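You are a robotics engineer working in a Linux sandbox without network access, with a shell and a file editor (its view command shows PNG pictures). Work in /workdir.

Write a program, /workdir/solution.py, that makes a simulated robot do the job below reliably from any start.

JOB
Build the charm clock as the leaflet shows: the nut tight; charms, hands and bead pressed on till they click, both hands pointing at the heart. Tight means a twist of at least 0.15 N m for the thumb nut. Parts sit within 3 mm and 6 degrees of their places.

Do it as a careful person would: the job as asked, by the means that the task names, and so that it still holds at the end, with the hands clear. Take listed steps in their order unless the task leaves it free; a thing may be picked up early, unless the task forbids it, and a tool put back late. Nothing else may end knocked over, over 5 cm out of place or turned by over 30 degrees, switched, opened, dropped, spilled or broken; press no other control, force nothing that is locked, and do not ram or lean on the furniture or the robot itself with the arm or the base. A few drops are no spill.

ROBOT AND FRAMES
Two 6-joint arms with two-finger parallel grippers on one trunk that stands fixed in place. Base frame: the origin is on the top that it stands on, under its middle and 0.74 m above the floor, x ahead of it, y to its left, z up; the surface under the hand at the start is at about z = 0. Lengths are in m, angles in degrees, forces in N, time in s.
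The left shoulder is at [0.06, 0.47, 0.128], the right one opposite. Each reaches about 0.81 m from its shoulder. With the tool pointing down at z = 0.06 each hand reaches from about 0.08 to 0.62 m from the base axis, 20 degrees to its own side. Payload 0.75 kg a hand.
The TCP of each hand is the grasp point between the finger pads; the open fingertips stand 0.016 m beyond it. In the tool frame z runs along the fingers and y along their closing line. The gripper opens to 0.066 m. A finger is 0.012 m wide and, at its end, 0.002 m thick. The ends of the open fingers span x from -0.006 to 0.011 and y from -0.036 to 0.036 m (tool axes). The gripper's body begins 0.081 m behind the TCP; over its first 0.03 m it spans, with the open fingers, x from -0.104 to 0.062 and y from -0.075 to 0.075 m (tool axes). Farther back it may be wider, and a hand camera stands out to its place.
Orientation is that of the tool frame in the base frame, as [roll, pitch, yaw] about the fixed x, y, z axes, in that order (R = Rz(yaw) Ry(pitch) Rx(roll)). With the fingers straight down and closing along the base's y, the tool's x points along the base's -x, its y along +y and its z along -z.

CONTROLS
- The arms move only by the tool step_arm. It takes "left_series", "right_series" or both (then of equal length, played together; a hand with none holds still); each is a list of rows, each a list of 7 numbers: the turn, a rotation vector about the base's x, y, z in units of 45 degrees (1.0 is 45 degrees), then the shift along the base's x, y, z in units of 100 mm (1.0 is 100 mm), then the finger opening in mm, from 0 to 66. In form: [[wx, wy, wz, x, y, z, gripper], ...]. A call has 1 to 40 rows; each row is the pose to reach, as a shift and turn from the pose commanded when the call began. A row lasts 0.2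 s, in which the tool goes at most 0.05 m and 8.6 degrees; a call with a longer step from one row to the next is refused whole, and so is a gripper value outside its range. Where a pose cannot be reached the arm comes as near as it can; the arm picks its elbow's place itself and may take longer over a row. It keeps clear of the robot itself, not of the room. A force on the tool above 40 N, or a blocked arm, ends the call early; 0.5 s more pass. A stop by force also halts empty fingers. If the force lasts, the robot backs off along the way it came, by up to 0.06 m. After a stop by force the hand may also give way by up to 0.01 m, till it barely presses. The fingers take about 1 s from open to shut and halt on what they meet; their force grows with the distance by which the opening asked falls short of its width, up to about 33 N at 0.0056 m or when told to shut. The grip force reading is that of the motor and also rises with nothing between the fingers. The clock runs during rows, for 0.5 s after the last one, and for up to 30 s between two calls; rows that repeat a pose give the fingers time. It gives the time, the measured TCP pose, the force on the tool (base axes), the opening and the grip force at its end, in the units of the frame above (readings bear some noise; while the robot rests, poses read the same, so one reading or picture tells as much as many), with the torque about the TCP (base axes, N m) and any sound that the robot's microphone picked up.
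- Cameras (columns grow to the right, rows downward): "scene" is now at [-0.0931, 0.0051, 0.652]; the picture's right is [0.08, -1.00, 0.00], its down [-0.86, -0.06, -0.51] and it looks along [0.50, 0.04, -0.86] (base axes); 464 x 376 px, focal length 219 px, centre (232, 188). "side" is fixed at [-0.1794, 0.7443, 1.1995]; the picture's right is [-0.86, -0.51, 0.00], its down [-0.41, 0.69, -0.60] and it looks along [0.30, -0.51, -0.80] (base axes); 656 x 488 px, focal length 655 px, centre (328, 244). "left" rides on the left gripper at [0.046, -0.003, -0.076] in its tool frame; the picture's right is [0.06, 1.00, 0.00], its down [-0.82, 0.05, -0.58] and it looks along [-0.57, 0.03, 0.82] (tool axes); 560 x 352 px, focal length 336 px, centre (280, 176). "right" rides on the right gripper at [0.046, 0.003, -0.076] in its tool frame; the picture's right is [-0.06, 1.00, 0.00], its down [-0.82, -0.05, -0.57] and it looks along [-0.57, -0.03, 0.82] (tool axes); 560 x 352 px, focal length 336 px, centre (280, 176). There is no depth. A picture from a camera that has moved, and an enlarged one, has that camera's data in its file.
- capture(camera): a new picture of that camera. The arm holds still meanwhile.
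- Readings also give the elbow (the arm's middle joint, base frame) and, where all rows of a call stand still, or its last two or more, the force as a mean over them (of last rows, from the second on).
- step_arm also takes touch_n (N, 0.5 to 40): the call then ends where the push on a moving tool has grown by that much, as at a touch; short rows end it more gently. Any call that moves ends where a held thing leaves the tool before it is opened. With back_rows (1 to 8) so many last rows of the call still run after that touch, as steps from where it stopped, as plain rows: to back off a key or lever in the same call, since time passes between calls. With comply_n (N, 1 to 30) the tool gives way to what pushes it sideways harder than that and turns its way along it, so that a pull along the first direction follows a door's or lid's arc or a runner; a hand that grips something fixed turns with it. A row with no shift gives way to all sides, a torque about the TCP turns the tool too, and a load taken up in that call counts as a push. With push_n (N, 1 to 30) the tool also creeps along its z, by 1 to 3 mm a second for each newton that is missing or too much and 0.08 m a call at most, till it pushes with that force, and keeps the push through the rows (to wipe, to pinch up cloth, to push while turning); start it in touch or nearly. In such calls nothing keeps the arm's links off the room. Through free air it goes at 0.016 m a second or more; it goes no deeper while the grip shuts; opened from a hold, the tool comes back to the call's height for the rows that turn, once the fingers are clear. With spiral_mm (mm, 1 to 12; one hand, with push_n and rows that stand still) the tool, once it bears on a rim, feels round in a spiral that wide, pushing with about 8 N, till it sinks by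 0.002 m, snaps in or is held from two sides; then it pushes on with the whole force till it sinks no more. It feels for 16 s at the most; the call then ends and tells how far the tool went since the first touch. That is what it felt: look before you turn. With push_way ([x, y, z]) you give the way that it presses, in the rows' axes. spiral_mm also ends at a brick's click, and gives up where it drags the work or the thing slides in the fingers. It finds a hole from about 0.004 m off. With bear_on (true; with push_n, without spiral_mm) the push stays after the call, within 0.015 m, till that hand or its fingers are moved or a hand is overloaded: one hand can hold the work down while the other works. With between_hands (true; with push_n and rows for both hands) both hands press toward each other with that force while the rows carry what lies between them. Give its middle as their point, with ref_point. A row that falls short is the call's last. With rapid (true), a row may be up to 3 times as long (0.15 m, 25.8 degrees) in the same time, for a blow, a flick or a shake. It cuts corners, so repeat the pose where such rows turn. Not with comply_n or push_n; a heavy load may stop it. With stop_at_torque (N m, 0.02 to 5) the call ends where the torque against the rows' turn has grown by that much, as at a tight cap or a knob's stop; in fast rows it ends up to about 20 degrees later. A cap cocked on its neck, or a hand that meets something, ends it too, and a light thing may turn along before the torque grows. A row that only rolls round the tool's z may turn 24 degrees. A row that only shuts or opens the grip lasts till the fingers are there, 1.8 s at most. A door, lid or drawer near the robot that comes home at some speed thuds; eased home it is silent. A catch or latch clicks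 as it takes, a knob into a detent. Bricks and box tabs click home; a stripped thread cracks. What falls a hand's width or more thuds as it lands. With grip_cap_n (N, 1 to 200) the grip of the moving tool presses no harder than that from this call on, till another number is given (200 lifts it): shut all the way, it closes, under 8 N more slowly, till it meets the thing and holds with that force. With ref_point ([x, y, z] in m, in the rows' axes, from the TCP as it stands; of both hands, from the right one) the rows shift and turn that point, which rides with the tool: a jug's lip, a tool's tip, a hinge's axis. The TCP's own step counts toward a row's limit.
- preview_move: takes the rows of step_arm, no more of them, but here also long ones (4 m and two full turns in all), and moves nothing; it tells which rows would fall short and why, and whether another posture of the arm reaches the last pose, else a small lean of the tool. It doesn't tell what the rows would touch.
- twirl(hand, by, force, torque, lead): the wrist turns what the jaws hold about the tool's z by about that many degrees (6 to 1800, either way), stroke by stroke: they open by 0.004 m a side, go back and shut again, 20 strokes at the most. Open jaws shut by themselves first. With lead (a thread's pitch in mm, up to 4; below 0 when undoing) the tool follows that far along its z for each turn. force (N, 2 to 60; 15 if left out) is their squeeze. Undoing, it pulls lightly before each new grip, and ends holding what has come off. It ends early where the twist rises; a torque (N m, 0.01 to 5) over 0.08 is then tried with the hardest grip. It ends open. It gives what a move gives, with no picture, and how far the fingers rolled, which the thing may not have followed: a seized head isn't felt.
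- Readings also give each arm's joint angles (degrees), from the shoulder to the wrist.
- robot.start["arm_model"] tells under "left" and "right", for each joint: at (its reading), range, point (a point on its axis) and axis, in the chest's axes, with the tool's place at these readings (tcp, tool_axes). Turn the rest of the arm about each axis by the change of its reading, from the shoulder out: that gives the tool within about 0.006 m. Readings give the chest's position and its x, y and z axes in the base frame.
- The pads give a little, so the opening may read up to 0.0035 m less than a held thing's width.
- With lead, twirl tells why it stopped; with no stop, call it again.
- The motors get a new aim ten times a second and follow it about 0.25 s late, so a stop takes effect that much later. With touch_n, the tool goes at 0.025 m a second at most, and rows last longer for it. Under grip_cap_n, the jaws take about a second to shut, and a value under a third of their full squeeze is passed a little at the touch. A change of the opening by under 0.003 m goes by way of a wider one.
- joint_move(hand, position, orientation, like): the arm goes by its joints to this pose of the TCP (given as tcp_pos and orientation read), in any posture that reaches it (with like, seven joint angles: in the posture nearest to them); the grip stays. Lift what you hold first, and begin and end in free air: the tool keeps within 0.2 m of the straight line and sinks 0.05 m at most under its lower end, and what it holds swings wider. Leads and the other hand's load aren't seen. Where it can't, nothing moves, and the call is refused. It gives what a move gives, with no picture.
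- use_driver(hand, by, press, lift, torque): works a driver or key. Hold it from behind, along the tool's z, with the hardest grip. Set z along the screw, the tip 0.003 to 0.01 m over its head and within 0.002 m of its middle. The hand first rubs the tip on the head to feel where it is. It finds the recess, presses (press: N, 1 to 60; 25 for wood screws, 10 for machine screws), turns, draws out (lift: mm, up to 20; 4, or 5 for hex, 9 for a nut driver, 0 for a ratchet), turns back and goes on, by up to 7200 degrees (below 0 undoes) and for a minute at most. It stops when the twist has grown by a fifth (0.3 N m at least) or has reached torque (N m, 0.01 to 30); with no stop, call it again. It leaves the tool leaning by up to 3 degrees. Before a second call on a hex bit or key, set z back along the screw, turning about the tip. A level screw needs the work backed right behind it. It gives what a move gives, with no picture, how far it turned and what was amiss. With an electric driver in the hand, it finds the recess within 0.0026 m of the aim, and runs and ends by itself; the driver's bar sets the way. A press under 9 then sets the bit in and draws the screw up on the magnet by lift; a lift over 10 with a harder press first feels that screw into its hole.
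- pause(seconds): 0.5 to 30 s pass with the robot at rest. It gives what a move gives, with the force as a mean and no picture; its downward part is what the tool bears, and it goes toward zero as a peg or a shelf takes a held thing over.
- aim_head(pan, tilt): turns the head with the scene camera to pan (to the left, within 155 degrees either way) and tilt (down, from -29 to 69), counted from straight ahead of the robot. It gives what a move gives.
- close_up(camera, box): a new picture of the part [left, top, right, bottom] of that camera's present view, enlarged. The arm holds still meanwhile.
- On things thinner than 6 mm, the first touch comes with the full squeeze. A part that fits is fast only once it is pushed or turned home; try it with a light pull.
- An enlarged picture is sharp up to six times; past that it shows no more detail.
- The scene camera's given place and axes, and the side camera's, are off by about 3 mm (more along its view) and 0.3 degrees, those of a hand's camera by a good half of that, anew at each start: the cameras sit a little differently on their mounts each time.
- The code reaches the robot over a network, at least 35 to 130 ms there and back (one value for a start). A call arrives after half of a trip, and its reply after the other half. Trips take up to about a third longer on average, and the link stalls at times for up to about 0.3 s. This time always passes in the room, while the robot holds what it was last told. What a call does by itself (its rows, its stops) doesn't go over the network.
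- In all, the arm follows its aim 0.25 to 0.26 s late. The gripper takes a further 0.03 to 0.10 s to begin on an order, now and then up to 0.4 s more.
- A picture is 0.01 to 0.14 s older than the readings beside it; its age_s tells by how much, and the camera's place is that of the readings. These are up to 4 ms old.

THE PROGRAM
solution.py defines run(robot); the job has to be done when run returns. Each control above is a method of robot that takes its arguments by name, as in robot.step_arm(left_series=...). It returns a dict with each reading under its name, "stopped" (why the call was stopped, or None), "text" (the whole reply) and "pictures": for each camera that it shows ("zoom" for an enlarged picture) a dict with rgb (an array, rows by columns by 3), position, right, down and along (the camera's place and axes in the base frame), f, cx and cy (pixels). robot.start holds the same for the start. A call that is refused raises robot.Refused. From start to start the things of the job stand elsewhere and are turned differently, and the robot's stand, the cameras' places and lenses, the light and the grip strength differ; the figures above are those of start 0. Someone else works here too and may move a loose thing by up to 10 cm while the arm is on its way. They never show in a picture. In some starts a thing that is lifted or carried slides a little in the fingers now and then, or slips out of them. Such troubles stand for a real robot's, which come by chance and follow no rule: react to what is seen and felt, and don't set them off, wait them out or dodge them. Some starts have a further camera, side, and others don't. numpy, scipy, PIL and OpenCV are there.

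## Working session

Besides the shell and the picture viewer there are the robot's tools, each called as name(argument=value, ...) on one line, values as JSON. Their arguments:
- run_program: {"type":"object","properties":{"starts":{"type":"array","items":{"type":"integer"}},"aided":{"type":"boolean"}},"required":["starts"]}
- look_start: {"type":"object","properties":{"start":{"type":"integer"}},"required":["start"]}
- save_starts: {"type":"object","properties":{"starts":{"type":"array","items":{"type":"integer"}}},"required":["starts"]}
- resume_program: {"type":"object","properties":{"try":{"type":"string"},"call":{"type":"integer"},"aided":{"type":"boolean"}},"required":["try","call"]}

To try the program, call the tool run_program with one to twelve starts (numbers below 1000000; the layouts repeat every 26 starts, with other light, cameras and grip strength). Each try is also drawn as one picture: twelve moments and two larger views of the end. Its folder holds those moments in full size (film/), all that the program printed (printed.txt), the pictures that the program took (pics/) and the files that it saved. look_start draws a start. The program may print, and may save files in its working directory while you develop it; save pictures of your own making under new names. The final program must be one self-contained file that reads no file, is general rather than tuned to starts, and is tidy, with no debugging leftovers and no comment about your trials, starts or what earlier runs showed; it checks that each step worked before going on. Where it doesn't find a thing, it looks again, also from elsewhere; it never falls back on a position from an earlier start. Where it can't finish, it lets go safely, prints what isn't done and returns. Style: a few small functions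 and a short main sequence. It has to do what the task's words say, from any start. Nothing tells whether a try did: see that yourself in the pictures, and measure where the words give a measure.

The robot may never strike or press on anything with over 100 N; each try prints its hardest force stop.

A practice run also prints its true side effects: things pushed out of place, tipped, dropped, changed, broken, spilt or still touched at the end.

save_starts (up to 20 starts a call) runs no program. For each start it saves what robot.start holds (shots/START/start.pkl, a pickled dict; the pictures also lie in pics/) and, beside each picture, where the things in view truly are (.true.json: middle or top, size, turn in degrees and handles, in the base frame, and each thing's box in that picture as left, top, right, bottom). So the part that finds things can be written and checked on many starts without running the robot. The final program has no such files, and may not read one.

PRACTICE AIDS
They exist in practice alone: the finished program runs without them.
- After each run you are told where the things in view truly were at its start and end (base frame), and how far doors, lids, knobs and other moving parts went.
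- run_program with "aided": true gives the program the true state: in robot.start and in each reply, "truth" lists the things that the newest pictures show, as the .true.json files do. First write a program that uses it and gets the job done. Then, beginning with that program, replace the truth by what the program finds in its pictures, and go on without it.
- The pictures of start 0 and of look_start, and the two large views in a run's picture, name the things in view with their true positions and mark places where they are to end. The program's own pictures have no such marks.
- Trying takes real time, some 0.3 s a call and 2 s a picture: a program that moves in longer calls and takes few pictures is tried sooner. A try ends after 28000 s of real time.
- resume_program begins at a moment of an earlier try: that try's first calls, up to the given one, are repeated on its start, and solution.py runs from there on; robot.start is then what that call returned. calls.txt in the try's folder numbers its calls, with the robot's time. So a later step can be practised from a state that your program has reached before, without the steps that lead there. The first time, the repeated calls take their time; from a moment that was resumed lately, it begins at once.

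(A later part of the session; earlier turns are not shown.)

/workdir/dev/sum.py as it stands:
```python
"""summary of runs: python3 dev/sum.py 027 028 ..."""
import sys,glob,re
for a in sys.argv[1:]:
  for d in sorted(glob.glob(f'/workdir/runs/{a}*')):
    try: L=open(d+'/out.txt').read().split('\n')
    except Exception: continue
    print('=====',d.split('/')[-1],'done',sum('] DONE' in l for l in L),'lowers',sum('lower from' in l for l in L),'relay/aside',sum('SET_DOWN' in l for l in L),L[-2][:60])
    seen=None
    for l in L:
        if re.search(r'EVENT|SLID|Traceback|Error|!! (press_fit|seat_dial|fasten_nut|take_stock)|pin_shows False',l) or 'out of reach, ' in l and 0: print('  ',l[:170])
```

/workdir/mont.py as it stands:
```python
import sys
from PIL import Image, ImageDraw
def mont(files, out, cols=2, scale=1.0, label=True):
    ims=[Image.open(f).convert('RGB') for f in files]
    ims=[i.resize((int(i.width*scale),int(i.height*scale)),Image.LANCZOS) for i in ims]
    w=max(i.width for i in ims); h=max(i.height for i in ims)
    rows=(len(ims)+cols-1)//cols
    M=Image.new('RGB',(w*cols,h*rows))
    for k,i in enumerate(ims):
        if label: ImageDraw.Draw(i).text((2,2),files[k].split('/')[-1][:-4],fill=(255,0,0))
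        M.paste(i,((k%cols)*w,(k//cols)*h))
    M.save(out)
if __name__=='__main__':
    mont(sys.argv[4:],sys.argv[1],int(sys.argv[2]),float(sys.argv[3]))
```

run_program(starts=[55,104,122,112])

```text
start 55: the program ran to its end; ended at 502 s after 555 calls; force stops 0; side effects: none; picture: runs/027_start55/film.png
truly, at the start (base frame, m): clock case middle [0.205, -0.023, 0.037], turned -88.0 degrees; clock dial middle [0.343, 0.289, 0.02], turned 6.0 degrees; thumb nut middle [0.111, 0.172, 0.005], turned -151.0 degrees; flower charm middle [0.178, -0.199, 0.006], turned -17.0 degrees; star charm middle [0.18, -0.258, 0.006], turned -157.0 degrees; flower charm middle [0.099, -0.242, 0.006], turned 112.0 degrees; heart charm middle [0.172, -0.396, 0.006], turned 118.0 degrees; flower charm middle [0.255, -0.183, 0.006], turned 55.0 degrees; flower charm middle [0.261, -0.25, 0.006], turned -23.0 degrees; star charm middle [0.235, -0.31, 0.006], turned 84.0 degrees; flower charm middle [0.254, -0.367, 0.006], turned -180.0 degrees; flower charm middle [0.398, -0.172, 0.006], turned 125.0 degrees; star charm middle [0.316, -0.249, 0.006], turned 166.0 degrees; flower charm middle [0.396, -0.307, 0.006], turned -155.0 degrees; flower charm middle [0.299, -0.331, 0.006], turned -85.0 degrees; hour hand middle [0.17, 0.193, 0.005], turned -8.0 degrees
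truly, at the end (base frame, m): clock case middle [0.205, -0.019, 0.037], turned -81.0 degrees; clock dial middle [0.206, -0.018, 0.032], turned -82.0 degrees; thumb nut middle [0.205, -0.019, 0.044], turned -150.0 degrees; flower charm middle [0.138, 0.01, 0.036], turned 8.0 degrees; star charm middle [0.217, -0.092, 0.036], turned -64.0 degrees; flower charm middle [0.099, -0.242, 0.006], turned 112.0 degrees; heart charm middle [0.279, -0.007, 0.036], turned -82.0 degrees; flower charm middle [0.255, -0.183, 0.006], turned 55.0 degrees; flower charm middle [0.275, -0.045, 0.036], turned 9.0 degrees; star charm middle [0.196, 0.057, 0.036], turned 80.0 degrees; flower charm middle [0.254, -0.367, 0.006], turned -180.0 degrees; flower charm middle [0.178, -0.086, 0.036], turned 152.0 degrees; star charm middle [0.132, -0.029, 0.036], turned -136.0 degrees; flower charm middle [0.475, 0.171, 0.006], turned -102.0 degrees; flower charm middle [0.299, -0.331, 0.006], turned -85.0 degrees; hour hand middle [0.17, 0.193, 0.005], turned -8.0 degrees
star at 3: the clock is not where it was
blue flower at 10: the arm was stopped on its way
blue flower at 10: the dial was not found
blue flower at 10: the dial was not found
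blue flower at 10: the dial was not found
blue flower at 10: the dial was not found
blue flower at 10: the dial was not found
blue flower at 10: the dial was not found
blue flower at 10: the dial was not found
Not done: blue flower at 10, pink flower at 2, pink flower at 5, pink flower at 8, pink flower at 11, hour hand, minute hand, bead

start 104: the program ran to its end; ended at 428 s after 424 calls; force stops 0; side effects: none; picture: runs/027_start104/film.png
truly, at the start (base frame, m): clock case middle [0.332, 0.007, 0.037], turned -88.0 degrees; clock dial middle [0.426, 0.399, 0.008], turned 109.0 degrees; thumb nut middle [0.11, 0.134, 0.005], turned 129.0 degrees; flower charm middle [0.274, -0.132, 0.006], turned -31.0 degrees; star charm middle [0.235, -0.249, 0.006], turned 113.0 degrees; flower charm middle [0.163, -0.308, 0.006], turned -154.0 degrees; heart charm middle [0.281, -0.312, 0.006], turned -57.0 degrees; flower charm middle [0.284, -0.19, 0.006], turned -45.0 degrees; flower charm middle [0.288, -0.255, 0.006], turned -20.0 degrees; star charm middle [0.364, -0.326, 0.006], turned 6.0 degrees; flower charm middle [0.29, -0.405, 0.006], turned 88.0 degrees; flower charm middle [0.344, -0.188, 0.006], turned -57.0 degrees; star charm middle [0.449, -0.269, 0.006], turned -176.0 degrees; flower charm middle [0.461, -0.342, 0.006], turned -176.0 degrees; flower charm middle [0.525, -0.309, 0.006], turned 111.0 degrees; hour hand middle [0.168, 0.091, 0.005], turned 10.0 degrees
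truly, at the end (base frame, m): clock case middle [0.327, 0.012, 0.037], turned -83.0 degrees; clock dial middle [0.327, 0.012, 0.032], turned -83.0 degrees; thumb nut middle [0.327, 0.012, 0.044], turned 140.0 degrees; flower charm middle [0.274, -0.132, 0.006], turned -31.0 degrees; star charm middle [0.253, 0.004, 0.036], turned 151.0 degrees; flower charm middle [0.163, -0.308, 0.006], turned -154.0 degrees; heart charm middle [0.401, 0.021, 0.036], turned -83.0 degrees; flower charm middle [0.284, -0.19, 0.006], turned -45.0 degrees; flower charm middle [0.288, -0.255, 0.006], turned -20.0 degrees; star charm middle [0.364, -0.326, 0.006], turned 6.0 degrees; flower charm middle [0.29, -0.405, 0.006], turned 88.0 degrees; flower charm middle [0.344, -0.188, 0.006], turned -57.0 degrees; star charm middle [0.335, -0.062, 0.036], turned -137.0 degrees; flower charm middle [0.461, -0.342, 0.006], turned -176.0 degrees; flower charm middle [0.525, -0.309, 0.006], turned 111.0 degrees; hour hand middle [0.168, 0.091, 0.005], turned 10.0 degrees
star at 9: the star is not where it was
star at 9: the star is not where it was
star at 9: the star is not where it was
star at 9: the star is not where it was
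star at 9: the star is not where it was
star at 9: the star is not where it was
star at 9: the star is not where it was
star at 9: the star is not where it was
Not done: star at 9, blue flower at 1, blue flower at 4, blue flower at 7, blue flower at 10, pink flower at 2, pink flower at 5, pink flower at 8, pink flower at 11, hour hand, minute hand, bead

start 122: the program ran to its end; ended at 977 s after 1335 calls; force stops 0; side effects: none; picture: runs/027_start122/film.png
truly, at the start (base frame, m): clock case middle [0.183, 0.202, 0.037], turned -154.0 degrees; clock dial middle [0.297, 0.592, 0.016], turned -169.0 degrees; thumb nut middle [0.43, 0.29, 0.005], turned 151.0 degrees; flower charm middle [0.197, 0.006, 0.006], turned -127.0 degrees; star charm middle [0.226, -0.049, 0.006], turned -87.0 degrees; flower charm middle [0.116, -0.078, 0.006], turned -53.0 degrees; heart charm middle [0.26, -0.18, 0.006], turned 26.0 degrees; flower charm middle [0.455, 0.101, 0.006], turned 16.0 degrees; flower charm middle [0.328, -0.008, 0.006], turned -49.0 degrees; star charm middle [0.272, 0.015, 0.006], turned 8.0 degrees; flower charm middle [0.337, -0.142, 0.006], turned 12.0 degrees; flower charm middle [0.389, 0.108, 0.006], turned 143.0 degrees; star charm middle [0.423, -0.07, 0.006], turned 73.0 degrees; flower charm middle [0.5, -0.142, 0.006], turned 159.0 degrees; flower charm middle [0.574, -0.227, 0.006], turned -163.0 degrees; hour hand middle [0.379, 0.297, 0.005], turned -16.0 degrees
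truly, at the end (base frame, m): clock case middle [0.17, 0.23, 0.037], turned -159.0 degrees; clock dial middle [0.17, 0.231, 0.032], turned -159.0 degrees; thumb nut middle [0.17, 0.23, 0.044], turned 107.0 degrees; flower charm middle [0.157, 0.157, 0.036], turned -141.0 degrees; star charm middle [0.101, 0.203, 0.036], turned -69.0 degrees; flower charm middle [0.113, 0.277, 0.036], turned -69.0 degrees; heart charm middle [0.196, 0.162, 0.036], turned -159.0 degrees; flower charm middle [0.124, 0.174, 0.036], turned 3.0 degrees; flower charm middle [0.183, 0.304, 0.036], turned 4.0 degrees; star charm middle [0.145, 0.3, 0.036], turned 3.0 degrees; flower charm middle [0.18, 0.018, 0.006], turned 48.0 degrees; flower charm middle [0.096, 0.243, 0.036], turned 147.0 degrees; star charm middle [0.239, 0.259, 0.036], turned 79.0 degrees; flower charm middle [0.242, 0.219, 0.036], turned -140.0 degrees; flower charm middle [0.574, -0.227, 0.006], turned -163.0 degrees; hour hand middle [0.379, 0.297, 0.005], turned -16.0 degrees
dial: the arm was stopped on its way
dial: the dial is not where it was
dial: the dial is not where it was
nut: the arm was stopped on its way
nut: the nut is not where it was
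nut: the nut is not between the fingers
heart at 12: the arm was stopped on its way
heart at 12: the heart sits badly between the fingers
blue flower at 4: the blue flower sits badly between the fingers
blue flower at 10: the blue flower is out of reach
blue flower at 10: the dial was not found
blue flower at 10: the dial was not found
blue flower at 10: the clock is not where it was
pink flower at 8: the pink flower is out of reach
pink flower at 8: the dial was not found
pink flower at 8: the dial was not found
pink flower at 8: the dial was not found
pink flower at 8: the dial was not found
pink flower at 8: the dial was not found
pink flower at 8: the dial was not found
pink flower at 8: the dial was not found
Not done: pink flower at 8, pink flower at 11, hour hand, minute hand, bead

start 112: the program ran to its end; ended at 858 s after 1029 calls; force stops 0; side effects: none; picture: runs/027_start112/film.png
truly, at the start (base frame, m): clock case middle [0.437, 0.002, 0.037], turned 5.0 degrees; clock dial middle [0.218, 0.298, 0.013], turned 74.0 degrees; thumb nut middle [0.199, 0.062, 0.005], turned -160.0 degrees; flower charm middle [0.245, -0.024, 0.006], turned 64.0 degrees; star charm middle [0.202, -0.201, 0.006], turned -127.0 degrees; flower charm middle [0.286, -0.367, 0.006], turned -139.0 degrees; heart charm middle [0.19, -0.425, 0.006], turned -133.0 degrees; flower charm middle [0.279, -0.155, 0.006], turned 90.0 degrees; flower charm middle [0.368, -0.147, 0.006], turned -13.0 degrees; star charm middle [0.292, -0.272, 0.006], turned 24.0 degrees; flower charm middle [0.387, -0.387, 0.006], turned -96.0 degrees; flower charm middle [0.31, -0.206, 0.006], turned -109.0 degrees; star charm middle [0.504, -0.171, 0.006], turned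 151.0 degrees; flower charm middle [0.416, -0.281, 0.006], turned -164.0 degrees; flower charm middle [0.351, -0.264, 0.006], turned 0.0 degrees; minute hand middle [0.317, 0.229, 0.004], turned -10.0 degrees
truly, at the end (base frame, m): clock case middle [0.406, 0.037, 0.037], turned -8.0 degrees; clock dial middle [0.406, 0.038, 0.032], turned -7.0 degrees; thumb nut middle [0.406, 0.037, 0.044], turned -165.0 degrees; flower charm middle [0.245, -0.024, 0.006], turned 64.0 degrees; star charm middle [0.202, -0.201, 0.006], turned -127.0 degrees; flower charm middle [0.286, -0.367, 0.006], turned -139.0 degrees; heart charm middle [0.175, 0.103, 0.006], turned 113.0 degrees; flower charm middle [0.279, -0.155, 0.006], turned 90.0 degrees; flower charm middle [0.368, -0.147, 0.006], turned -13.0 degrees; star charm middle [0.292, -0.272, 0.006], turned 24.0 degrees; flower charm middle [0.387, -0.387, 0.006], turned -96.0 degrees; flower charm middle [0.31, -0.206, 0.006], turned -109.0 degrees; star charm middle [0.504, -0.171, 0.006], turned 151.0 degrees; flower charm middle [0.416, -0.281, 0.006], turned -164.0 degrees; flower charm middle [0.351, -0.264, 0.006], turned 0.0 degrees; hour hand middle [0.241, 0.245, 0.005], turned -8.0 degrees
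dial: the arm was stopped on its way
nut: the fingers did not get round the nut
heart at 12: the heart at 12 did not click
heart at 12: the heart is not where it was
heart at 12: the heart at 12 did not click
heart at 12: the heart at 12 did not click
heart at 12: the heart at 12 did not click
heart at 12: the heart at 12 did not click
heart at 12: the clock is not where it was
heart at 12: the heart at 12 did not click
Not done: heart at 12, star at 3, star at 6, star at 9, blue flower at 1, blue flower at 4, blue flower at 7, blue flower at 10, pink flower at 2, pink flower at 5, pink flower at 8, pink flower at 11, hour hand, minute hand, bead
```

```bash
cd /workdir; python3 dev/sum.py 027 | cut -c1-200 | awk '!s[substr($0,index($0,"]"))]++'
```

```text
===== 027_start104 done 5 lowers 5 relay/aside 0 [424|428s] END real 771s
   [281|288s] !! press_fit the star is not where it was
===== 027_start112 done 2 lowers 28 relay/aside 8 [1029|858s] END real 1633s
   [22|19s] EVENT None stopped in row 6 (left hand): the held thing left the tool; the commanded pose is now the measured one
   [22|19s] !! seat_dial the arm was stopped on its way
   [155|126s] !! fasten_nut the fingers did not get round the nut
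   [508|366s] !! press_fit the heart at 12 did not click
   [539|402s] !! press_fit the heart is not where it was
   [782|617s]  held heart [ 4.2 -1.5 13.7] d [ 2.2  0.1 -4.2] [0.0 0.0 0.1] share 0.84 SLID
   [929|758s] !! press_fit the clock is not where it was
===== 027_start122 done 12 lowers 20 relay/aside 7 [1335|976s] END real 1866s
   [21|20s] EVENT None stopped in row 14 (left hand): the held thing left the tool; the commanded pose is now the measured one
   [43|38s] !! seat_dial the dial is not where it was
   [151|146s] EVENT None stopped in row 8 (left hand): the held thing left the tool; the commanded pose is now the measured one
   [151|146s] !! fasten_nut the arm was stopped on its way
   [169|170s] !! fasten_nut the nut is not where it was
   [197|201s] !! fasten_nut the nut is not between the fingers
   [343|397s] EVENT None stopped in row 11 (right hand): the held thing left the tool; the commanded pose is now the measured one
   [343|397s] !! press_fit the arm was stopped on its way
   [395|448s] !! press_fit the heart sits badly between the fingers
   [735|625s] !! press_fit the blue flower sits badly between the fingers
   [935|724s] !! press_fit the blue flower is out of reach
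   [951|745s] !! take_stock the dial was not found
   [1061|848s]  held pink flower [ 2.5  1.0 18.0] d [-1.8  0.1 -2.1] [-0.6 -0.6 -0.3] share 0.90 SLID
   [1230|911s] !! press_fit the pink flower is out of reach
===== 027_start55 done 9 lowers 11 relay/aside 1 [555|501s] END real 943s
   [448|442s] EVENT thud stopped in row 15 (right hand): the held thing left the tool; the commanded pose is now the measured one
```

```bash
cd /workdir && sed -n 1,70p runs/027_start122/out.txt | cut -c1-170
```

```text
[1|3s]    r cmd[  40.7 -470.2   57.6]1° got[  41.0 -472.6   60.2] z282.6 F[-0.2 -1.1 -2.0] Tz0.01 w66.1 
[2|5s]    l cmd[ 35.6 172.5 -36.7]1° got[ 33.9 172.2 -33.1] z283.6 F[0.0 0.7 1.3] Tz0.04 w65.9 
[3|5s] mount right [ 0.4  1.5 -4.0] share 0.96
[4|5s] mount left [ 0.9  0.1 -2.7] share 0.99
[4|5s] TAKE_STOCK clicks 0 done 0
[8|6s] find_clock [184.6 199.7   0.0] y-64.4 t0.0 leaflet [570.0 200.0   0.0] y0.0 t0.0
[8|6s] STEP dial real 16s
[12|6s] PICK dial left cost 0.4 at [298.6 588.5  10.0] y-79.1 t5.0 heading -34 tilt 0 spin 0
[13|12s]    l cmd[ -34.2  122.4 -212.1]34° got[ -36.9  122.4 -208.8] z74.0 F[-0.2  0.9  1.7] Tz-0.03 w49.9 
[14|12s]  sight dial [291.9 588.7   9.0] y-82.1 t3.5 d [-6.7  0.3 -1.0] share 1.00
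[15|14s]    l cmd[  2.6  -3.9 -20.6]4° got[  4.4  -3.0 -22.9] z51.4 F[-0.2  1.3  1.4] Tz0.06 w49.9 
[16|14s]  sight dial [293.3 589.0   9.4] y-82.3 t3.5 d [1.4 0.2 0.4] share 0.99
[17|15s]    l cmd[  0.2  -0.9 -15.1]0° got[  0.9  -0.7 -14.5] z37.2 F[0.1 0.7 1.6] Tz-0.02 w49.9 
[18|16s]    l cmd[-0.6 -0.2 -3.2]0° got[ 0.0 -0.2 -3.4] z33.8 F[0.1 0.2 1.4] Tz-0.04 w49.9 
[19|16s]  sight dial [294.1 588.6   9.5] y-82.4 t3.7 d [ 0.8 -0.3  0.1] share 0.99
[20|17s]    l cmd[0.0 0.0 0.0]0° got[ 0.5 -1.2 -0.8] z33.1 F[-0.6 -0.2  1.9] Tz-0.02 w37.5 
[21|20s] EVENT None stopped in row 14 (left hand): the held thing left the tool; the commanded pose is now the measured one
[21|20s]    l cmd[-110.1 -389.0   90.3]19° got[-103.0 -367.4   82.3] z115.4 F[ 1.3 -2.6  0.4] Tz-0.01 w0.0 stopped in row 14 (left hand): the held thing left the tool; th
[21|20s] !! seat_dial the arm was stopped on its way
[21|20s] TAKE_STOCK clicks 0 done 0
[22|22s]    l cmd[0.0 0.0 0.0]0° got[-0.4  1.7 -0.7] z114.7 F[ 1.2 -2.0  0.9] Tz0.01 w16.8 
[23|23s]    l cmd[ 0.0  0.0 40.0]0° got[-1.1  2.6 35.4] z150.1 F[-0.5 -1.1 -1.9] Tz0.01 w16.8 
[24|25s]    l cmd[138.3 244.9 129.9]20° got[139.3 240.1 137.7] z287.8 F[-2.3  0.1 -1.2] Tz0.03 w16.8 
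[26|25s] find_clock [184.9 199.8   0.0] y-64.3 t0.0 leaflet [570.0 200.0   0.0] y0.0 t0.0
[26|25s] STEP dial real 44s
[30|25s] PICK dial left cost 0.1 at [201.2 319.2  21.5] y-62.2 t11.5 heading -107 tilt 0 spin 0
[31|30s]    l cmd[-128.8 -138.3 -205.6]108° got[-127.6 -134.0 -202.7] z85.1 F[0.1 0.2 1.5] Tz-0.01 w49.9 
[32|30s]  sight dial [201.3 330.8  18.1] y-65.6 t8.7 d [ 0.1 11.6 -3.5] share 0.99
[33|31s]    l cmd[ -2.7  -0.1 -22.3]5° got[ -3.4  -2.1 -22.8] z62.6 F[0.7 0.1 1.3] Tz0.00 w49.9 
[34|32s]    l cmd[ 0.7  2.1 -4.8]0° got[ 0.2  1.4 -5.5] z57.1 F[0.4 0.1 1.2] Tz-0.01 w49.9 
[35|32s]  sight dial [201.6 329.1  18.7] y-65.7 t8.7 d [ 0.3 -1.7  0.7] share 0.99
[36|33s]    l cmd[  0.6  -2.0 -12.0]0° got[  1.1  -1.6 -11.5] z46.2 F[ 0.4 -0.6  0.8] Tz-0.01 w49.9 
[37|34s]    l cmd[-0.4 -0.4 -2.7]0° got[ 0.1 -0.1 -3.6] z42.6 F[0.5 0.3 2.5] Tz-0.04 w49.9 
[38|34s]  sight dial [201.1 328.2  18.6] y-65.9 t8.9 d [-0.5 -0.9 -0.1] share 0.99
[39|35s]    l cmd[-0.6 -2.1  0.0]0° got[-1.2 -2.4 -0.8] z42.0 F[0.3 0.3 1.5] Tz-0.01 w49.9 
[40|35s]  sight dial [201.3 328.0  18.7] y-65.9 t8.9 d [ 0.2 -0.3  0.1] share 1.00
[41|36s]    l cmd[0.0 0.0 0.0]0° got[-0.3 -1.1 -0.4] z41.9 F[-1.5  1.1  2.9] Tz0.03 w37.5 
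[42|38s]    l cmd[ -15.6 -131.0   80.6]9° got[ -16.4 -128.7   76.3] z118.2 F[-0.8  1.6 -2.4] Tz0.03 w37.9 
[43|38s] !! sight the dial is not where it was
[43|38s] !! seat_dial the dial is not where it was
[43|38s] TAKE_STOCK clicks 0 done 0
[44|42s]    l cmd[146.8 270.2 161.8]109° got[145.7 265.4 160.4] z278.6 F[-0.8  0.4 -3.7] Tz-0.01 w37.9 
[46|42s] find_clock [184.6 199.8   0.0] y-64.4 t0.0 leaflet [570.0 200.0   0.0] y0.0 t0.0
[46|42s] SET_DOWN dial [201.2 319.2  21.5] y-62.2 t11.5
[47|47s]    l cmd[-128.4 -143.6 -213.5]108° got[-126.2 -141.3 -207.8] z70.8 F[0.1 0.1 0.6] Tz-0.03 w37.9 
[47|47s]  lower from [ -2.2  -2.3 -25.7] [ 0.6 -0.7 -0.5]
[48|47s]    l cmd[-1.3 -1.4 -3.5]0° got[-1.6 -2.3 -4.1] z66.7 F[ 0.2  0.7 -0.1] Tz-0.04 w37.9 
[49|48s]    l cmd[-0.4 -0.0 -3.5]0° got[-0.6  0.3 -3.6] z63.1 F[1.1 0.2 0.8] Tz-0.05 w37.6 
[50|49s]    l cmd[-0.0 -0.2 -3.5]0° got[ 0.6 -0.3 -2.7] z60.4 F[-0.3  1.4  0.0] Tz-0.01 w37.6 
[51|50s]    l cmd[-0.4 -0.0 -3.5]0° got[-0.9  0.4 -2.8] z57.6 F[ 0.3  0.2 -0.7] Tz-0.05 w37.6 
[52|51s]    l cmd[ 0.2 -0.3 -3.5]0° got[ 0.0 -0.4 -4.1] z53.5 F[-0.2 -0.2  1.0] Tz-0.07 w37.6 
[53|51s]    l cmd[ 0.2 -0.0 -3.5]0° got[ 0.3 -0.1 -3.4] z50.1 F[-0.3 -0.3 -0.3] Tz-0.04 w37.6 
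[54|52s]    l cmd[-0.0  0.0 -3.5]0° got[ 0.8 -0.3 -2.6] z47.5 F[0.0 2.1 3.5] Tz-0.07 w37.6 
[55|53s]    l cmd[-0.5  0.2 -3.5]0° got[ 0.5 -0.8 -2.5] z45.0 F[0.0 0.2 7.0] Tz-0.04 w37.6 
[55|53s]  lowered to [-1.3  1.2  0.1] [ 1.0 -0.5 -0.7] F7
[56|54s]    l cmd[0.0 0.0 2.8]0° got[-0.7  0.2 -0.5] z44.5 F[ 2.5 -1.3  0.7] Tz0.03 w37.6 
[57|55s]    l cmd[0.0 0.0 0.0]0° got[-0.8  0.5 -0.2] z44.3 F[ 1.5 -1.6 -0.5] Tz-0.03 w44.3 
[58|56s]    l cmd[ 0.0  0.0 40.0]0° got[-2.5  2.5 34.9] z79.2 F[ 1.0  0.0 -2.6] Tz0.03 w44.3 
[59|60s]    l cmd[132.2 146.4 200.8]108° got[133.7 143.6 202.2] z281.4 F[-2.8 -0.4 -1.2] Tz0.01 w44.3 
[59|60s] STEP dial real 99s
[63|60s] PICK dial left cost 1.5 at [201.2 313.0  22.6] y-61.3 t12.1 heading -92 tilt 12 spin 0
[64|63s]    l cmd[-130.1 -148.5 -197.5]91° got[-128.0 -147.6 -191.5] z89.9 F[-0.4 -0.1  1.6] Tz-0.01 w49.7 
[65|63s]  sight dial [205.0 325.4  21.2] y-64.5 t9.1 d [ 3.8 12.4 -1.4] share 1.00
[66|65s]    l cmd[  2.2   3.6 -23.5]5° got[  2.6   2.6 -23.4] z66.9 F[-0.1  0.0  1.0] Tz-0.01 w49.7 
[67|65s]    l cmd[-0.4  1.0 -2.4]0° got[-0.3  0.5 -2.6] z64.3 F[0.6 0.0 2.0] Tz0.07 w49.7 
[68|65s]  sight dial [205.1 324.0  21.6] y-64.7 t9.2 d [ 0.1 -1.4  0.4] share 1.00
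[69|66s]    l cmd[  0.4  -2.0 -15.4]0° got[  0.5  -2.9 -15.5] z49.3 F[0.7 0.2 1.2] Tz0.01 w49.7 
[70|67s]    l cmd[-0.1  0.9 -2.4]0° got[ 0.0  0.3 -2.5] z46.8 F[0.6 0.3 1.8] Tz0.02 w49.7 
[71|67s]  sight dial [204.8 322.7  21.7] y-64.8 t9.2 d [-0.3 -1.3  0.1] share 0.99
[72|69s]    l cmd[0.0 0.0 0.0]0° got[ 0.3 -0.1 -1.4] z45.7 F[-0.5  2.0  5.6] Tz0.02 w35.3 
```

View /workdir/runs/027_start122/film.png

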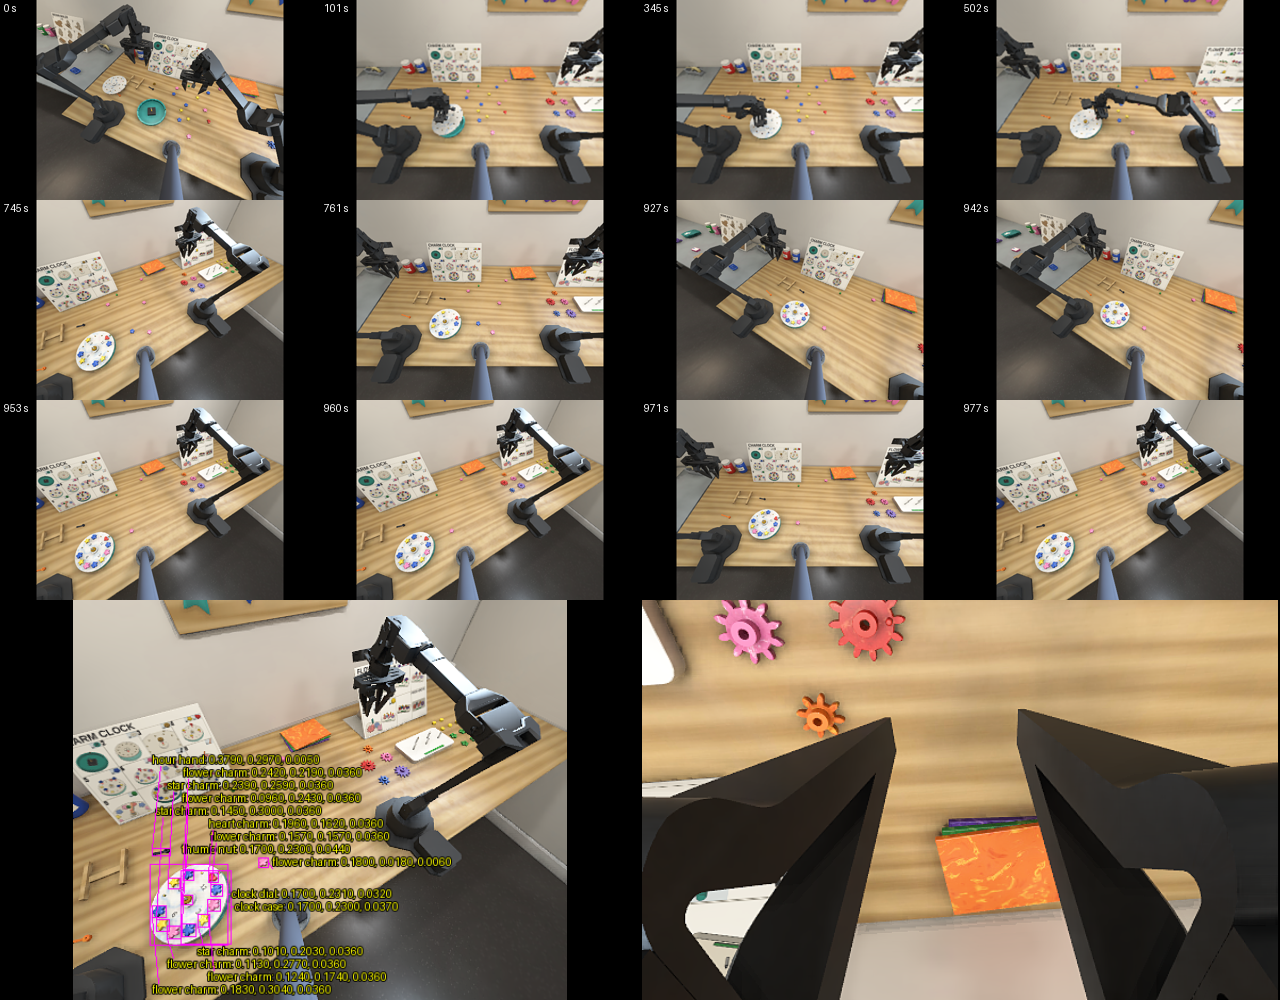

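```bash
cd /workdir && grep -n "" runs/027_start104/out.txt | sed -n '/STEP star at 9/,+14p' | head -34 | cut -c1-200; ls runs/027_start104/ov | tail -32 | tr '\n' ' '; echo; grep -v " cmd" runs/027_start112/out.txt | sed -n '/STEP heart/,+42p' | head -48 | cut -c1-150
```

```text
276:[270|280s] STEP star at 9 real 501s
277:[272|280s] PICK star right cost 2.4 at [ 365.7 -326.1    0.0] y5.3 t0.0 heading -13 tilt -20 spin 72
278:[273|284s]    r cmd[ 107.4 -328.1  -18.1]20° got[ 107.3 -323.3    4.6] z79.1 F[-0.4 -0.2  1.5] Tz0.00 w40.5 
279:[274|284s]  sight star [ 361.2 -327.1   -1.4] y5.8 t1.7 d [-4.4 -1.0 -1.4] share 0.99
280:[275|285s]    r cmd[  1.3  -7.7 -37.7]1° got[  1.6  -7.6 -37.7] z41.0 F[ 0.7 -0.7  0.9] Tz-0.04 w40.5 
281:[276|286s]    r cmd[-0.3 -0.1 -3.8]0° got[ 0.0 -0.4 -4.3] z36.7 F[1.0 0.5 1.8] Tz-0.08 w40.5 
282:[277|286s]  sight star [ 361.1 -326.7    0.2] y4.9 t0.5 d [-0.1  0.3  1.6] share 0.99
283:[278|287s]    r cmd[ -0.1   0.9 -13.6]2° got[ -0.7  -2.2 -13.9] z22.6 F[-0.6 -0.3  1.0] Tz-0.03 w40.5 
284:[279|288s]    r cmd[ 0.6  3.1 -2.0]0° got[-0.9  2.1 -3.5] z19.1 F[-1.3 -1.3  1.1] Tz0.00 w40.5 
285:[280|288s]    r cmd[1.5 1.0 0.0]0° got[ 0.6  0.3 -0.3] z18.8 F[-4.5 -1.7  3.0] Tz-0.03 w40.8 
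286:[281|288s] !! sight the star is not where it was
287:[281|288s] !! pick_up the star is not where it was
288:[281|288s] !! press_fit the star is not where it was
289:[281|288s] TAKE_STOCK clicks 3 done 5
290:[282|291s]    r cmd[ -28.7 -144.5  261.3]24° got[ -25.1 -140.7  258.9] z277.6 F[-2.7  0.6 -1.1] Tz0.02 w40.2 
292:[284|291s] STEP star at 9 real 517s
293:[294|291s] survey {'star': [[366, -326]], 'blue flower': [[277, -132], [348, -188], [293, -256], [469, -343]], 'pink flower': [[167, -308], [287, -189], [294, -406], [530, -309]], 'hour hand': [[1
294:[296|291s] PICK star right cost 2.8 at [ 365.5 -326.1    0.0] y5.1 t0.0 heading 59 tilt -20 spin 0
295:[297|304s]    r cmd[  27.0  134.8 -221.2]62° got[  27.3  132.7 -215.5] z62.1 F[ 0.5 -0.4  1.1] Tz0.06 w40.2 
296:[298|304s]  sight star [ 365.1 -328.0    1.7] y4.6 t0.5 d [-0.4 -2.0  1.7] share 0.99
297:[299|305s]    r cmd[  2.2   5.2 -19.2]1° got[  2.5   6.0 -18.4] z42.8 F[1.0 0.2 0.6] Tz0.07 w40.2 
298:[300|305s]    r cmd[-0.3 -0.8 -2.6]0° got[-0.8  0.0 -2.7] z40.1 F[ 0.7 -0.1  2.2] Tz0.05 w40.2 
299:[301|305s]  sight star [ 365.0 -328.0    2.2] y4.6 t0.9 d [-0.1 -0.0  0.5] share 1.00
300:[302|306s]    r cmd[  0.1  -0.5 -14.5]1° got[  0.6  -0.9 -13.9] z25.6 F[ 0.1 -0.4  1.1] Tz0.07 w40.2 
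301:[303|307s]    r cmd[-0.5  0.4 -3.0]0° got[-0.6  0.2 -2.9] z22.7 F[0.9 0.1 1.7] Tz0.08 w40.2 
302:[304|307s] !! sight the star is not where it was
303:[304|307s] !! pick_up the star is not where it was
304:[304|307s] !! press_fit the star is not where it was
305:[304|307s] TAKE_STOCK clicks 3 done 5
306:[305|310s]    r cmd[ -33.3 -141.1  257.9]62° got[ -34.7 -137.7  253.9] z276.0 F[-1.8  0.2 -1.9] Tz0.03 w40.2 
308:[307|310s] STEP star at 9 real 555s
309:[316|310s] survey {'star': [[366, -326]], 'blue flower': [[277, -132], [348, -188], [292, -256], [469, -343]], 'pink flower': [[167, -308], [287, -189], [294, -406], [530, -310]], 'hour hand': [[1
310:[318|310s] PICK star right cost 3.1 at [ 365.7 -326.1    0.0] y5.4 t0.0 heading -85 tilt -20 spin 144
311:[319|324s]    r cmd[  37.8  147.7 -219.6]87° got[  38.8  145.9 -214.4] z61.6 F[0.5 0.0 1.9] Tz-0.03 w40.2 
0332.jpg 0336.jpg 0339.jpg 0342.jpg 0345.jpg 0352.jpg 0353.jpg 0354.jpg 0355.jpg 0359.jpg 0361.jpg 0365.jpg 0368.jpg 0375.jpg 0376.jpg 0377.jpg 0378.jpg 0382.jpg 0385.jpg 0388.jpg 0395.jpg 0396.jpg 0397.jpg 0398.jpg 0402.jpg 0405.jpg 0408.jpg 0415.jpg 0416.jpg 0417.jpg 0421.jpg 0423.jpg 
[262|262s] STEP heart at 12 real 481s
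[271|262s] survey {'heart': [[189, -428]], 'star': [[202, -202], [291, -276], [502, -171]], 'blue flower': [[244, -26], [311, -208], [369, -150], [420
[272|262s]   preview right [ 177.7 -428.9   15.5] -43 rt: row 1, 2, 3 (row 1: the arm would meet the robot's body; short by 0.019 m and 4.0
[273|262s]   preview right [407.8 100.6  45.5] 80 rt: row 3 (row 3: the arm is stretched; short by 0.004 m and 0.0 degrees; another pos
[274|262s]   preview right [ 181.4 -427.8   15.5] -86 rt: row 2, 3, 4 (row 2: the arm would meet the robot's body; short by 0.025 m and 9.0
[275|262s]   preview right [404.8 103.0  45.5] 37 rt: row 3 (row 3: the arm is stretched; short by 0.005 m and 0.0 degrees; another pos
[276|262s]   preview right [ 181.7 -433.6   13.6] -86 rt: row 2, 3, 4 (row 2: the arm would meet the robot's body; short by 0.026 m and 9.0
[278|262s]   preview right [ 182.1 -432.8   13.6] -43 rt: row 1, 2, 3 (row 1: the arm would meet the robot's body; short by 0.017 m and 3.0
[280|262s]   preview right [ 182.9 -432.4   13.6] -0 rt: row 2, 3 (row 2: the arm would meet the robot's body; short by 0.041 m and 0.0 de
[282|262s]   preview right [ 181.4 -428.0   13.6] -266 rt: row 2, 3, 4 (row 2: the arm would meet the robot's body; short by 0.027 m and 10.
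[284|262s]   preview right [ 180.5 -427.5   13.6] 47 rt: row 1, 2, 3 (row 1: the arm would meet the robot's body; short by 0.012 m and 2.0
[286|262s]   preview right [ 177.9 -429.1   13.6] -223 rt: row 2, 3, 4 (row 2: the arm would meet the robot's body; short by 0.024 m and 13.
[288|262s]   preview right [ 181.5 -430.1   14.8] -266 rt: row 2, 3, 4 (row 2: the arm would meet the robot's body; short by 0.026 m and 10.
[290|262s]   preview right [ 179.0 -429.1   14.8] 47 rt: row 1, 2, 3 (row 1: the arm would meet the robot's body; short by 0.013 m and 3.0
[292|262s]   preview right [ 180.7 -432.4   14.8] -0 rt: row 2, 3 (row 2: the arm would meet the robot's body; short by 0.053 m and 0.0 de
[294|262s]   preview right [ 181.6 -431.5   14.8] -86 rt: row 2, 3, 4 (row 2: the arm would meet the robot's body; short by 0.026 m and 9.0
[296|262s]   preview right [ 180.5 -431.4   14.8] -43 rt: row 1, 2, 3 (row 1: the arm would meet the robot's body; short by 0.017 m and 3.0
[298|262s]   preview right [ 179.4 -430.5   14.8] -223 rt: row 2, 3, 4 (row 2: the arm would meet the robot's body; short by 0.023 m and 13.
[300|262s]   preview right [ 176.4 -431.7   13.6] -133 rt: row 2, 3, 4 (row 2: the arm would meet the robot's body; short by 0.017 m and 9.0
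[302|262s]   preview right [ 181.9 -436.0   13.7] -86 rt: row 2, 3, 4 (row 2: the arm would meet the robot's body; short by 0.026 m and 9.0
[304|262s]   preview right [ 182.3 -425.7   13.7] 47 rt: row 1, 2, 3 (row 1: the arm would meet the robot's body; short by 0.007 m and 1.0
[306|262s]   preview right [ 181.3 -425.6   13.7] -266 rt: row 2, 3, 4 (row 2: the arm would meet the robot's body; short by 0.027 m and 10.
[308|262s]   preview right [ 176.1 -427.5   13.7] -223 rt: row 2, 3, 4 (row 2: the arm would meet the robot's body; short by 0.024 m and 13.
[310|262s]   preview right [ 174.6 -433.5   13.7] -133 rt: row 2, 3, 4 (row 2: the arm would meet the robot's body; short by 0.02 m and 10.0
[312|262s]   preview right [ 183.9 -434.4   13.7] -43 rt: row 1, 2, 3 (row 1: the arm would meet the robot's body; short by 0.014 m and 3.0
[314|262s]   preview right [ 185.5 -432.4   13.7] -0 rt: row 2 (row 2: the arm would meet the robot's body; short by 0.02 m and 0.0 degree
[316|262s]   preview right [ 181.7 -432.2   15.4] -266 rt: row 2, 3, 4 (row 2: the arm would meet the robot's body; short by 0.025 m and 10.
[318|262s]   preview right [ 177.4 -430.7   15.4] 47 rt: row 1, 2, 3 (row 1: the arm would meet the robot's body; short by 0.015 m and 3.0
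[320|262s]   preview right [ 177.9 -430.2   14.8] -133 rt: row 2, 3, 4 (row 2: the arm would meet the robot's body; short by 0.014 m and 8.0
[322|262s]   preview right [ 177.0 -432.5   13.6] -180 rt: row 4, 5 (row 4: the arm would meet the robot's body; short by 0.048 m and 0.0 de
[324|262s]   preview right [ 178.5 -432.5   15.4] -0 rt: row 2, 3 (row 2: the arm would meet the robot's body; short by 0.061 m and 0.0 de
[326|262s]   preview right [ 178.9 -430.0   15.4] -43 rt: row 1, 2, 3 (row 1: the arm would meet the robot's body; short by 0.018 m and 3.0
[328|262s]   preview right [ 181.5 -429.4   15.4] -86 rt: row 2, 3, 4 (row 2: the arm would meet the robot's body; short by 0.025 m and 8.0
[330|262s]   preview right [ 174.4 -432.6   13.7] -180 rt: row 3, 4, 5 (row 3: the arm would meet the robot's body; short by 0.009 m and 6.0
[332|262s]   preview right [ 181.0 -431.9   15.4] -223 rt: row 2, 3, 4 (row 2: the arm would meet the robot's body; short by 0.022 m and 12.
[334|262s]   preview right [ 176.2 -431.9   15.5] 47 rt: row 1, 2, 3 (row 1: the arm would meet the robot's body; short by 0.016 m and 3.0
[336|262s]   preview right [ 177.7 -428.9   15.5] -43 rt: row 1, 2, 3 (row 1: the arm would meet the robot's body; short by 0.019 m and 4.0
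[338|262s]   preview right [ 181.7 -433.9   15.5] -266 rt: row 2, 3, 4 (row 2: the arm would meet the robot's body; short by 0.025 m and 9.0
[340|262s]   preview right [ 179.5 -428.6   15.4] -133 rt: row 2, 3, 4 (row 2: the arm would meet the robot's body; short by 0.013 m and 7.0
[342|262s]   preview right [ 181.4 -427.8   15.5] -86 rt: row 2, 3, 4 (row 2: the arm would meet the robot's body; short by 0.025 m and 9.0
[344|262s]   preview right [ 182.3 -433.0   15.5] -223 rt: row 3, 4, 5 (row 3: the arm would meet the robot's body; short by 0.021 m and 12.
[346|262s]   preview right [ 173.0 -435.1   13.1] -133 rt: row 2, 3, 4 (row 2: the arm would meet the robot's body; short by 0.021 m and 10.
[348|262s]   preview right [ 181.2 -423.5   13.1] -266 rt: row 2, 3, 4 (row 2: the arm would meet the robot's body; short by 0.025 m and 9.0
[533|398s] STEP heart at 12 real 755s
[535|398s] PICK heart left cost 0.8 at [201.2  23.2   0.0] y150.0 t0.0 heading -30 tilt 0 spin 0
[537|402s]  sight heart [200.4  24.0   0.4] y149.9 t1.4 d [-0.9  0.7  0.4] share 1.00
[539|402s] !! sight the heart is not where it was
[539|402s] !! pick_up the heart is not where it was
```

```bash
cd /workdir && grep -v " cmd\|preview" runs/027_start112/out.txt | sed -n '/STEP heart/,+48p' | head -52 | cut -c1-130; ls runs/027_start112/ov | tr '\n' ' ' | cut -c400-900; python3 mont.py /tmp/m.png 3 0.55 runs/027_start104/ov/0281.jpg runs/027_start104/ov/0304.jpg runs/027_start122/ov/0043.jpg runs/027_start122/ov/0395.jpg runs/027_start122/ov/0735.jpg runs/027_start112/ov/0539.jpg
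```

```text
[262|262s] STEP heart at 12 real 481s
[271|262s] survey {'heart': [[189, -428]], 'star': [[202, -202], [291, -276], [502, -171]], 'blue flower': [[244, -26], [311, -208
[359|262s] PICK heart right cost 11.7 at [ 189.5 -427.9    0.0] y-43.1 t0.0 heading -0 tilt 24 spin 0
[361|285s]  clock [396.2  43.4   3.7] y87.0 t0.0 d [-9.0 10.1  3.7] lean [-0.7  1.3  0.0] share 0.98
[363|289s]  sight heart [ 191.3 -421.8   -1.4] y-37.9 t0.4 d [ 1.8  6.1 -1.4] share 1.00
[366|290s]  sight heart [ 191.7 -422.9   -0.4] y-37.7 t0.3 d [ 0.4 -1.1  0.9] share 1.00
[370|293s]  sight heart [ 191.9 -423.9   -0.1] y-37.2 t0.4 d [ 0.2 -1.0  0.4] share 0.98
[371|294s] SET_DOWN heart [200.0  25.0   0.0] y-45.0 t0.0
[372|298s]  lower from [ -3.1   0.7 -18.4] [ 0.6  0.6 -0.1]
[377|302s]  lowered to [-0.1 -0.5 -5.5] [ 0.1  0.4 -0.1] F10
[448|305s] PICK heart left cost 14.8 at [200.3  25.5   0.0] y-45.0 t0.0 heading -225 tilt 24 spin 0
[452|320s]  sight heart [205.0  20.5   1.2] y-47.3 t0.1 d [ 4.8 -5.0  1.2] share 1.00
[455|322s]  sight heart [205.2  20.8   1.9] y-47.3 t0.5 d [0.2 0.3 0.8] share 1.00
[458|324s]  sight heart [205.4  21.1   1.8] y-47.2 t0.7 d [ 0.3  0.3 -0.2] share 1.00
[461|330s]  held heart [-0.7  0.1 20.3] d [0.2 0.1 0.1] [-0.4 -0.2  0.1] share 1.00 
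[461|330s]  clock [415.7  35.0   2.0] y84.2 t0.0 d [19.4 -8.5 -1.7] lean [-0.5 -0.3  0.0] share 0.78
[465|333s]  held heart [-0.6  0.1 20.3] d [ 0.0 -0.0 -0.1] [-0.1 -0.0  0.1] share 1.00 
[465|333s]  follow [415.0  33.1   1.9] y84.4 t0.0 d [-0.7 -1.9 -0.1] share 0.89
[469|336s]  held heart [-0.6  0.1 20.3] d [ 0.0 -0.0  0.0] [-0.0  0.0  0.0] share 1.00 
[469|336s]  follow [414.9  33.2   1.9] y84.5 t0.0 d [-0.1  0.2 -0.0] share 0.88
[469|336s]  lower from [ 0.7  0.6 -7.2] [-0.4 -0.6  0.6]
[476|342s]  lowered to [-1.4  2.2 -4.0] [0.4 0.9 0.8] F20
[479|344s]  held heart [-0.4 -0.1 19.9] d [ 0.2 -0.2 -0.4] [0.2 0.1 0.1] share 1.00 
[479|344s]  clock [415.1  32.5   3.8] y84.3 t0.0 d [ 0.3 -0.7  1.9] lean [-1.5 -0.2  0.0] share 0.89
[483|347s]  held heart [-0.4 -0.1 19.9] d [ 0.0 -0.0  0.0] [0.0 0.0 0.0] share 1.00 
[483|347s]  follow [414.3  32.5   3.2] y84.3 t0.0 d [-0.8 -0.1 -0.6] share 0.92
[483|347s]  lower from [ -1.3   0.6 -14.9] [-0.1 -0.3 -0.4]
[492|354s]  lowered to [-1.8  2.1 -3.0] [ 0.5  1.3 -0.3] F21
[495|356s]  held heart [-0.4 -0.1 19.9] d [ 0.0 -0.0 -0.0] [0.1 0.1 0.0] share 1.00 
[495|356s]  clock [414.6  31.6   1.9] y83.8 t0.0 d [ 0.2 -0.8 -1.3] lean [-1.5 -0.9  0.0] share 0.92
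[497|358s]  held heart [-0.4 -0.1 19.9] d [-0.0 -0.0  0.0] [ 0.0 -0.0  0.0] share 1.00 
[497|358s]  follow [414.9  32.4   1.0] y83.9 t0.0 d [ 0.3  0.8 -0.8] share 0.86
[497|358s]  lower from [ -0.2   0.4 -13.8] [-0.1 -0.2  0.2]
[506|365s]  lowered to [-2.5  1.3 -5.5] [0.7 1.4 0.6] F21
[508|366s] !! press_fit the heart at 12 did not click
[508|366s] TAKE_STOCK clicks 0 done 2
[511|371s] find_clock [405.3  33.2   0.0] y79.9 t0.0 leaflet [ 575.0 -100.0    0.0] y0.0 t0.0
[520|371s] survey {'star': [[202, -202], [291, -275], [502, -171]], 'blue flower': [[244, -26], [311, -208], [369, -150], [420, -2
[520|371s] SET_DOWN heart [200.0  25.0   0.0] y150.0 t0.0
[521|385s]  lower from [  2.4  -2.5 -24.9] [ 0.0  1.5 -0.4]
[529|391s]  lowered to [-0.9  1.5 -2.2] [ 0.6  1.1 -0.5] F13
[533|398s] STEP heart at 12 real 755s
[535|398s] PICK heart left cost 0.8 at [201.2  23.2   0.0] y150.0 t0.0 heading -30 tilt 0 spin 0
[537|402s]  sight heart [200.4  24.0   0.4] y149.9 t1.4 d [-0.9  0.7  0.4] share 1.00
[539|402s] !! sight the heart is not where it was
[539|402s] !! pick_up the heart is not where it was
[539|402s] !! press_fit the heart is not where it was
[539|402s] TAKE_STOCK clicks 0 done 2
[542|406s] find_clock [405.3  33.2   0.0] y79.9 t0.0 leaflet [ 575.0 -100.0    0.0] y0.0 t0.0
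[542|406s] STEP heart at 12 real 769s
[551|406s] survey {'heart': [[167, 104]], 'star': [[202, -202], [291, -275], [502, -171]], 'blue flower': [[243, -26], [311, -208]
[553|406s] PICK heart left cost 0.7 at [167.3 104.1   0.0] y139.7 t0.0 heading 50 tilt 0 spin 0
3.jpg 0203.jpg 0205.jpg 0215.jpg 0217.jpg 0227.jpg 0230.jpg 0240.jpg 0242.jpg 0262.jpg 0269.jpg 0270.jpg 0271.jpg 0361.jpg 0363.jpg 0366.jpg 0370.jpg 0452.jpg 0455.jpg 0458.jpg 0461.jpg 0465.jpg 0469.jpg 0479.jpg 0483.jpg 0495.jpg 0497.jpg 0511.jpg 0518.jpg 0519.jpg 0520.jpg 0537.jpg 0539.jpg 0542.jpg 0549.jpg 0550.jpg 0551.jpg 0555.jpg 0557.jpg 0560.jpg 0563.jpg 0566.jpg 0570.jpg 0580.jpg 0583.jpg 0598.jpg 0602.jpg 0615.jpg 0622.jpg 0623.jpg 0624.jpg 0642.jpg 0644.jpg 0647.jpg 0650.jpg 0654.jpg 
```

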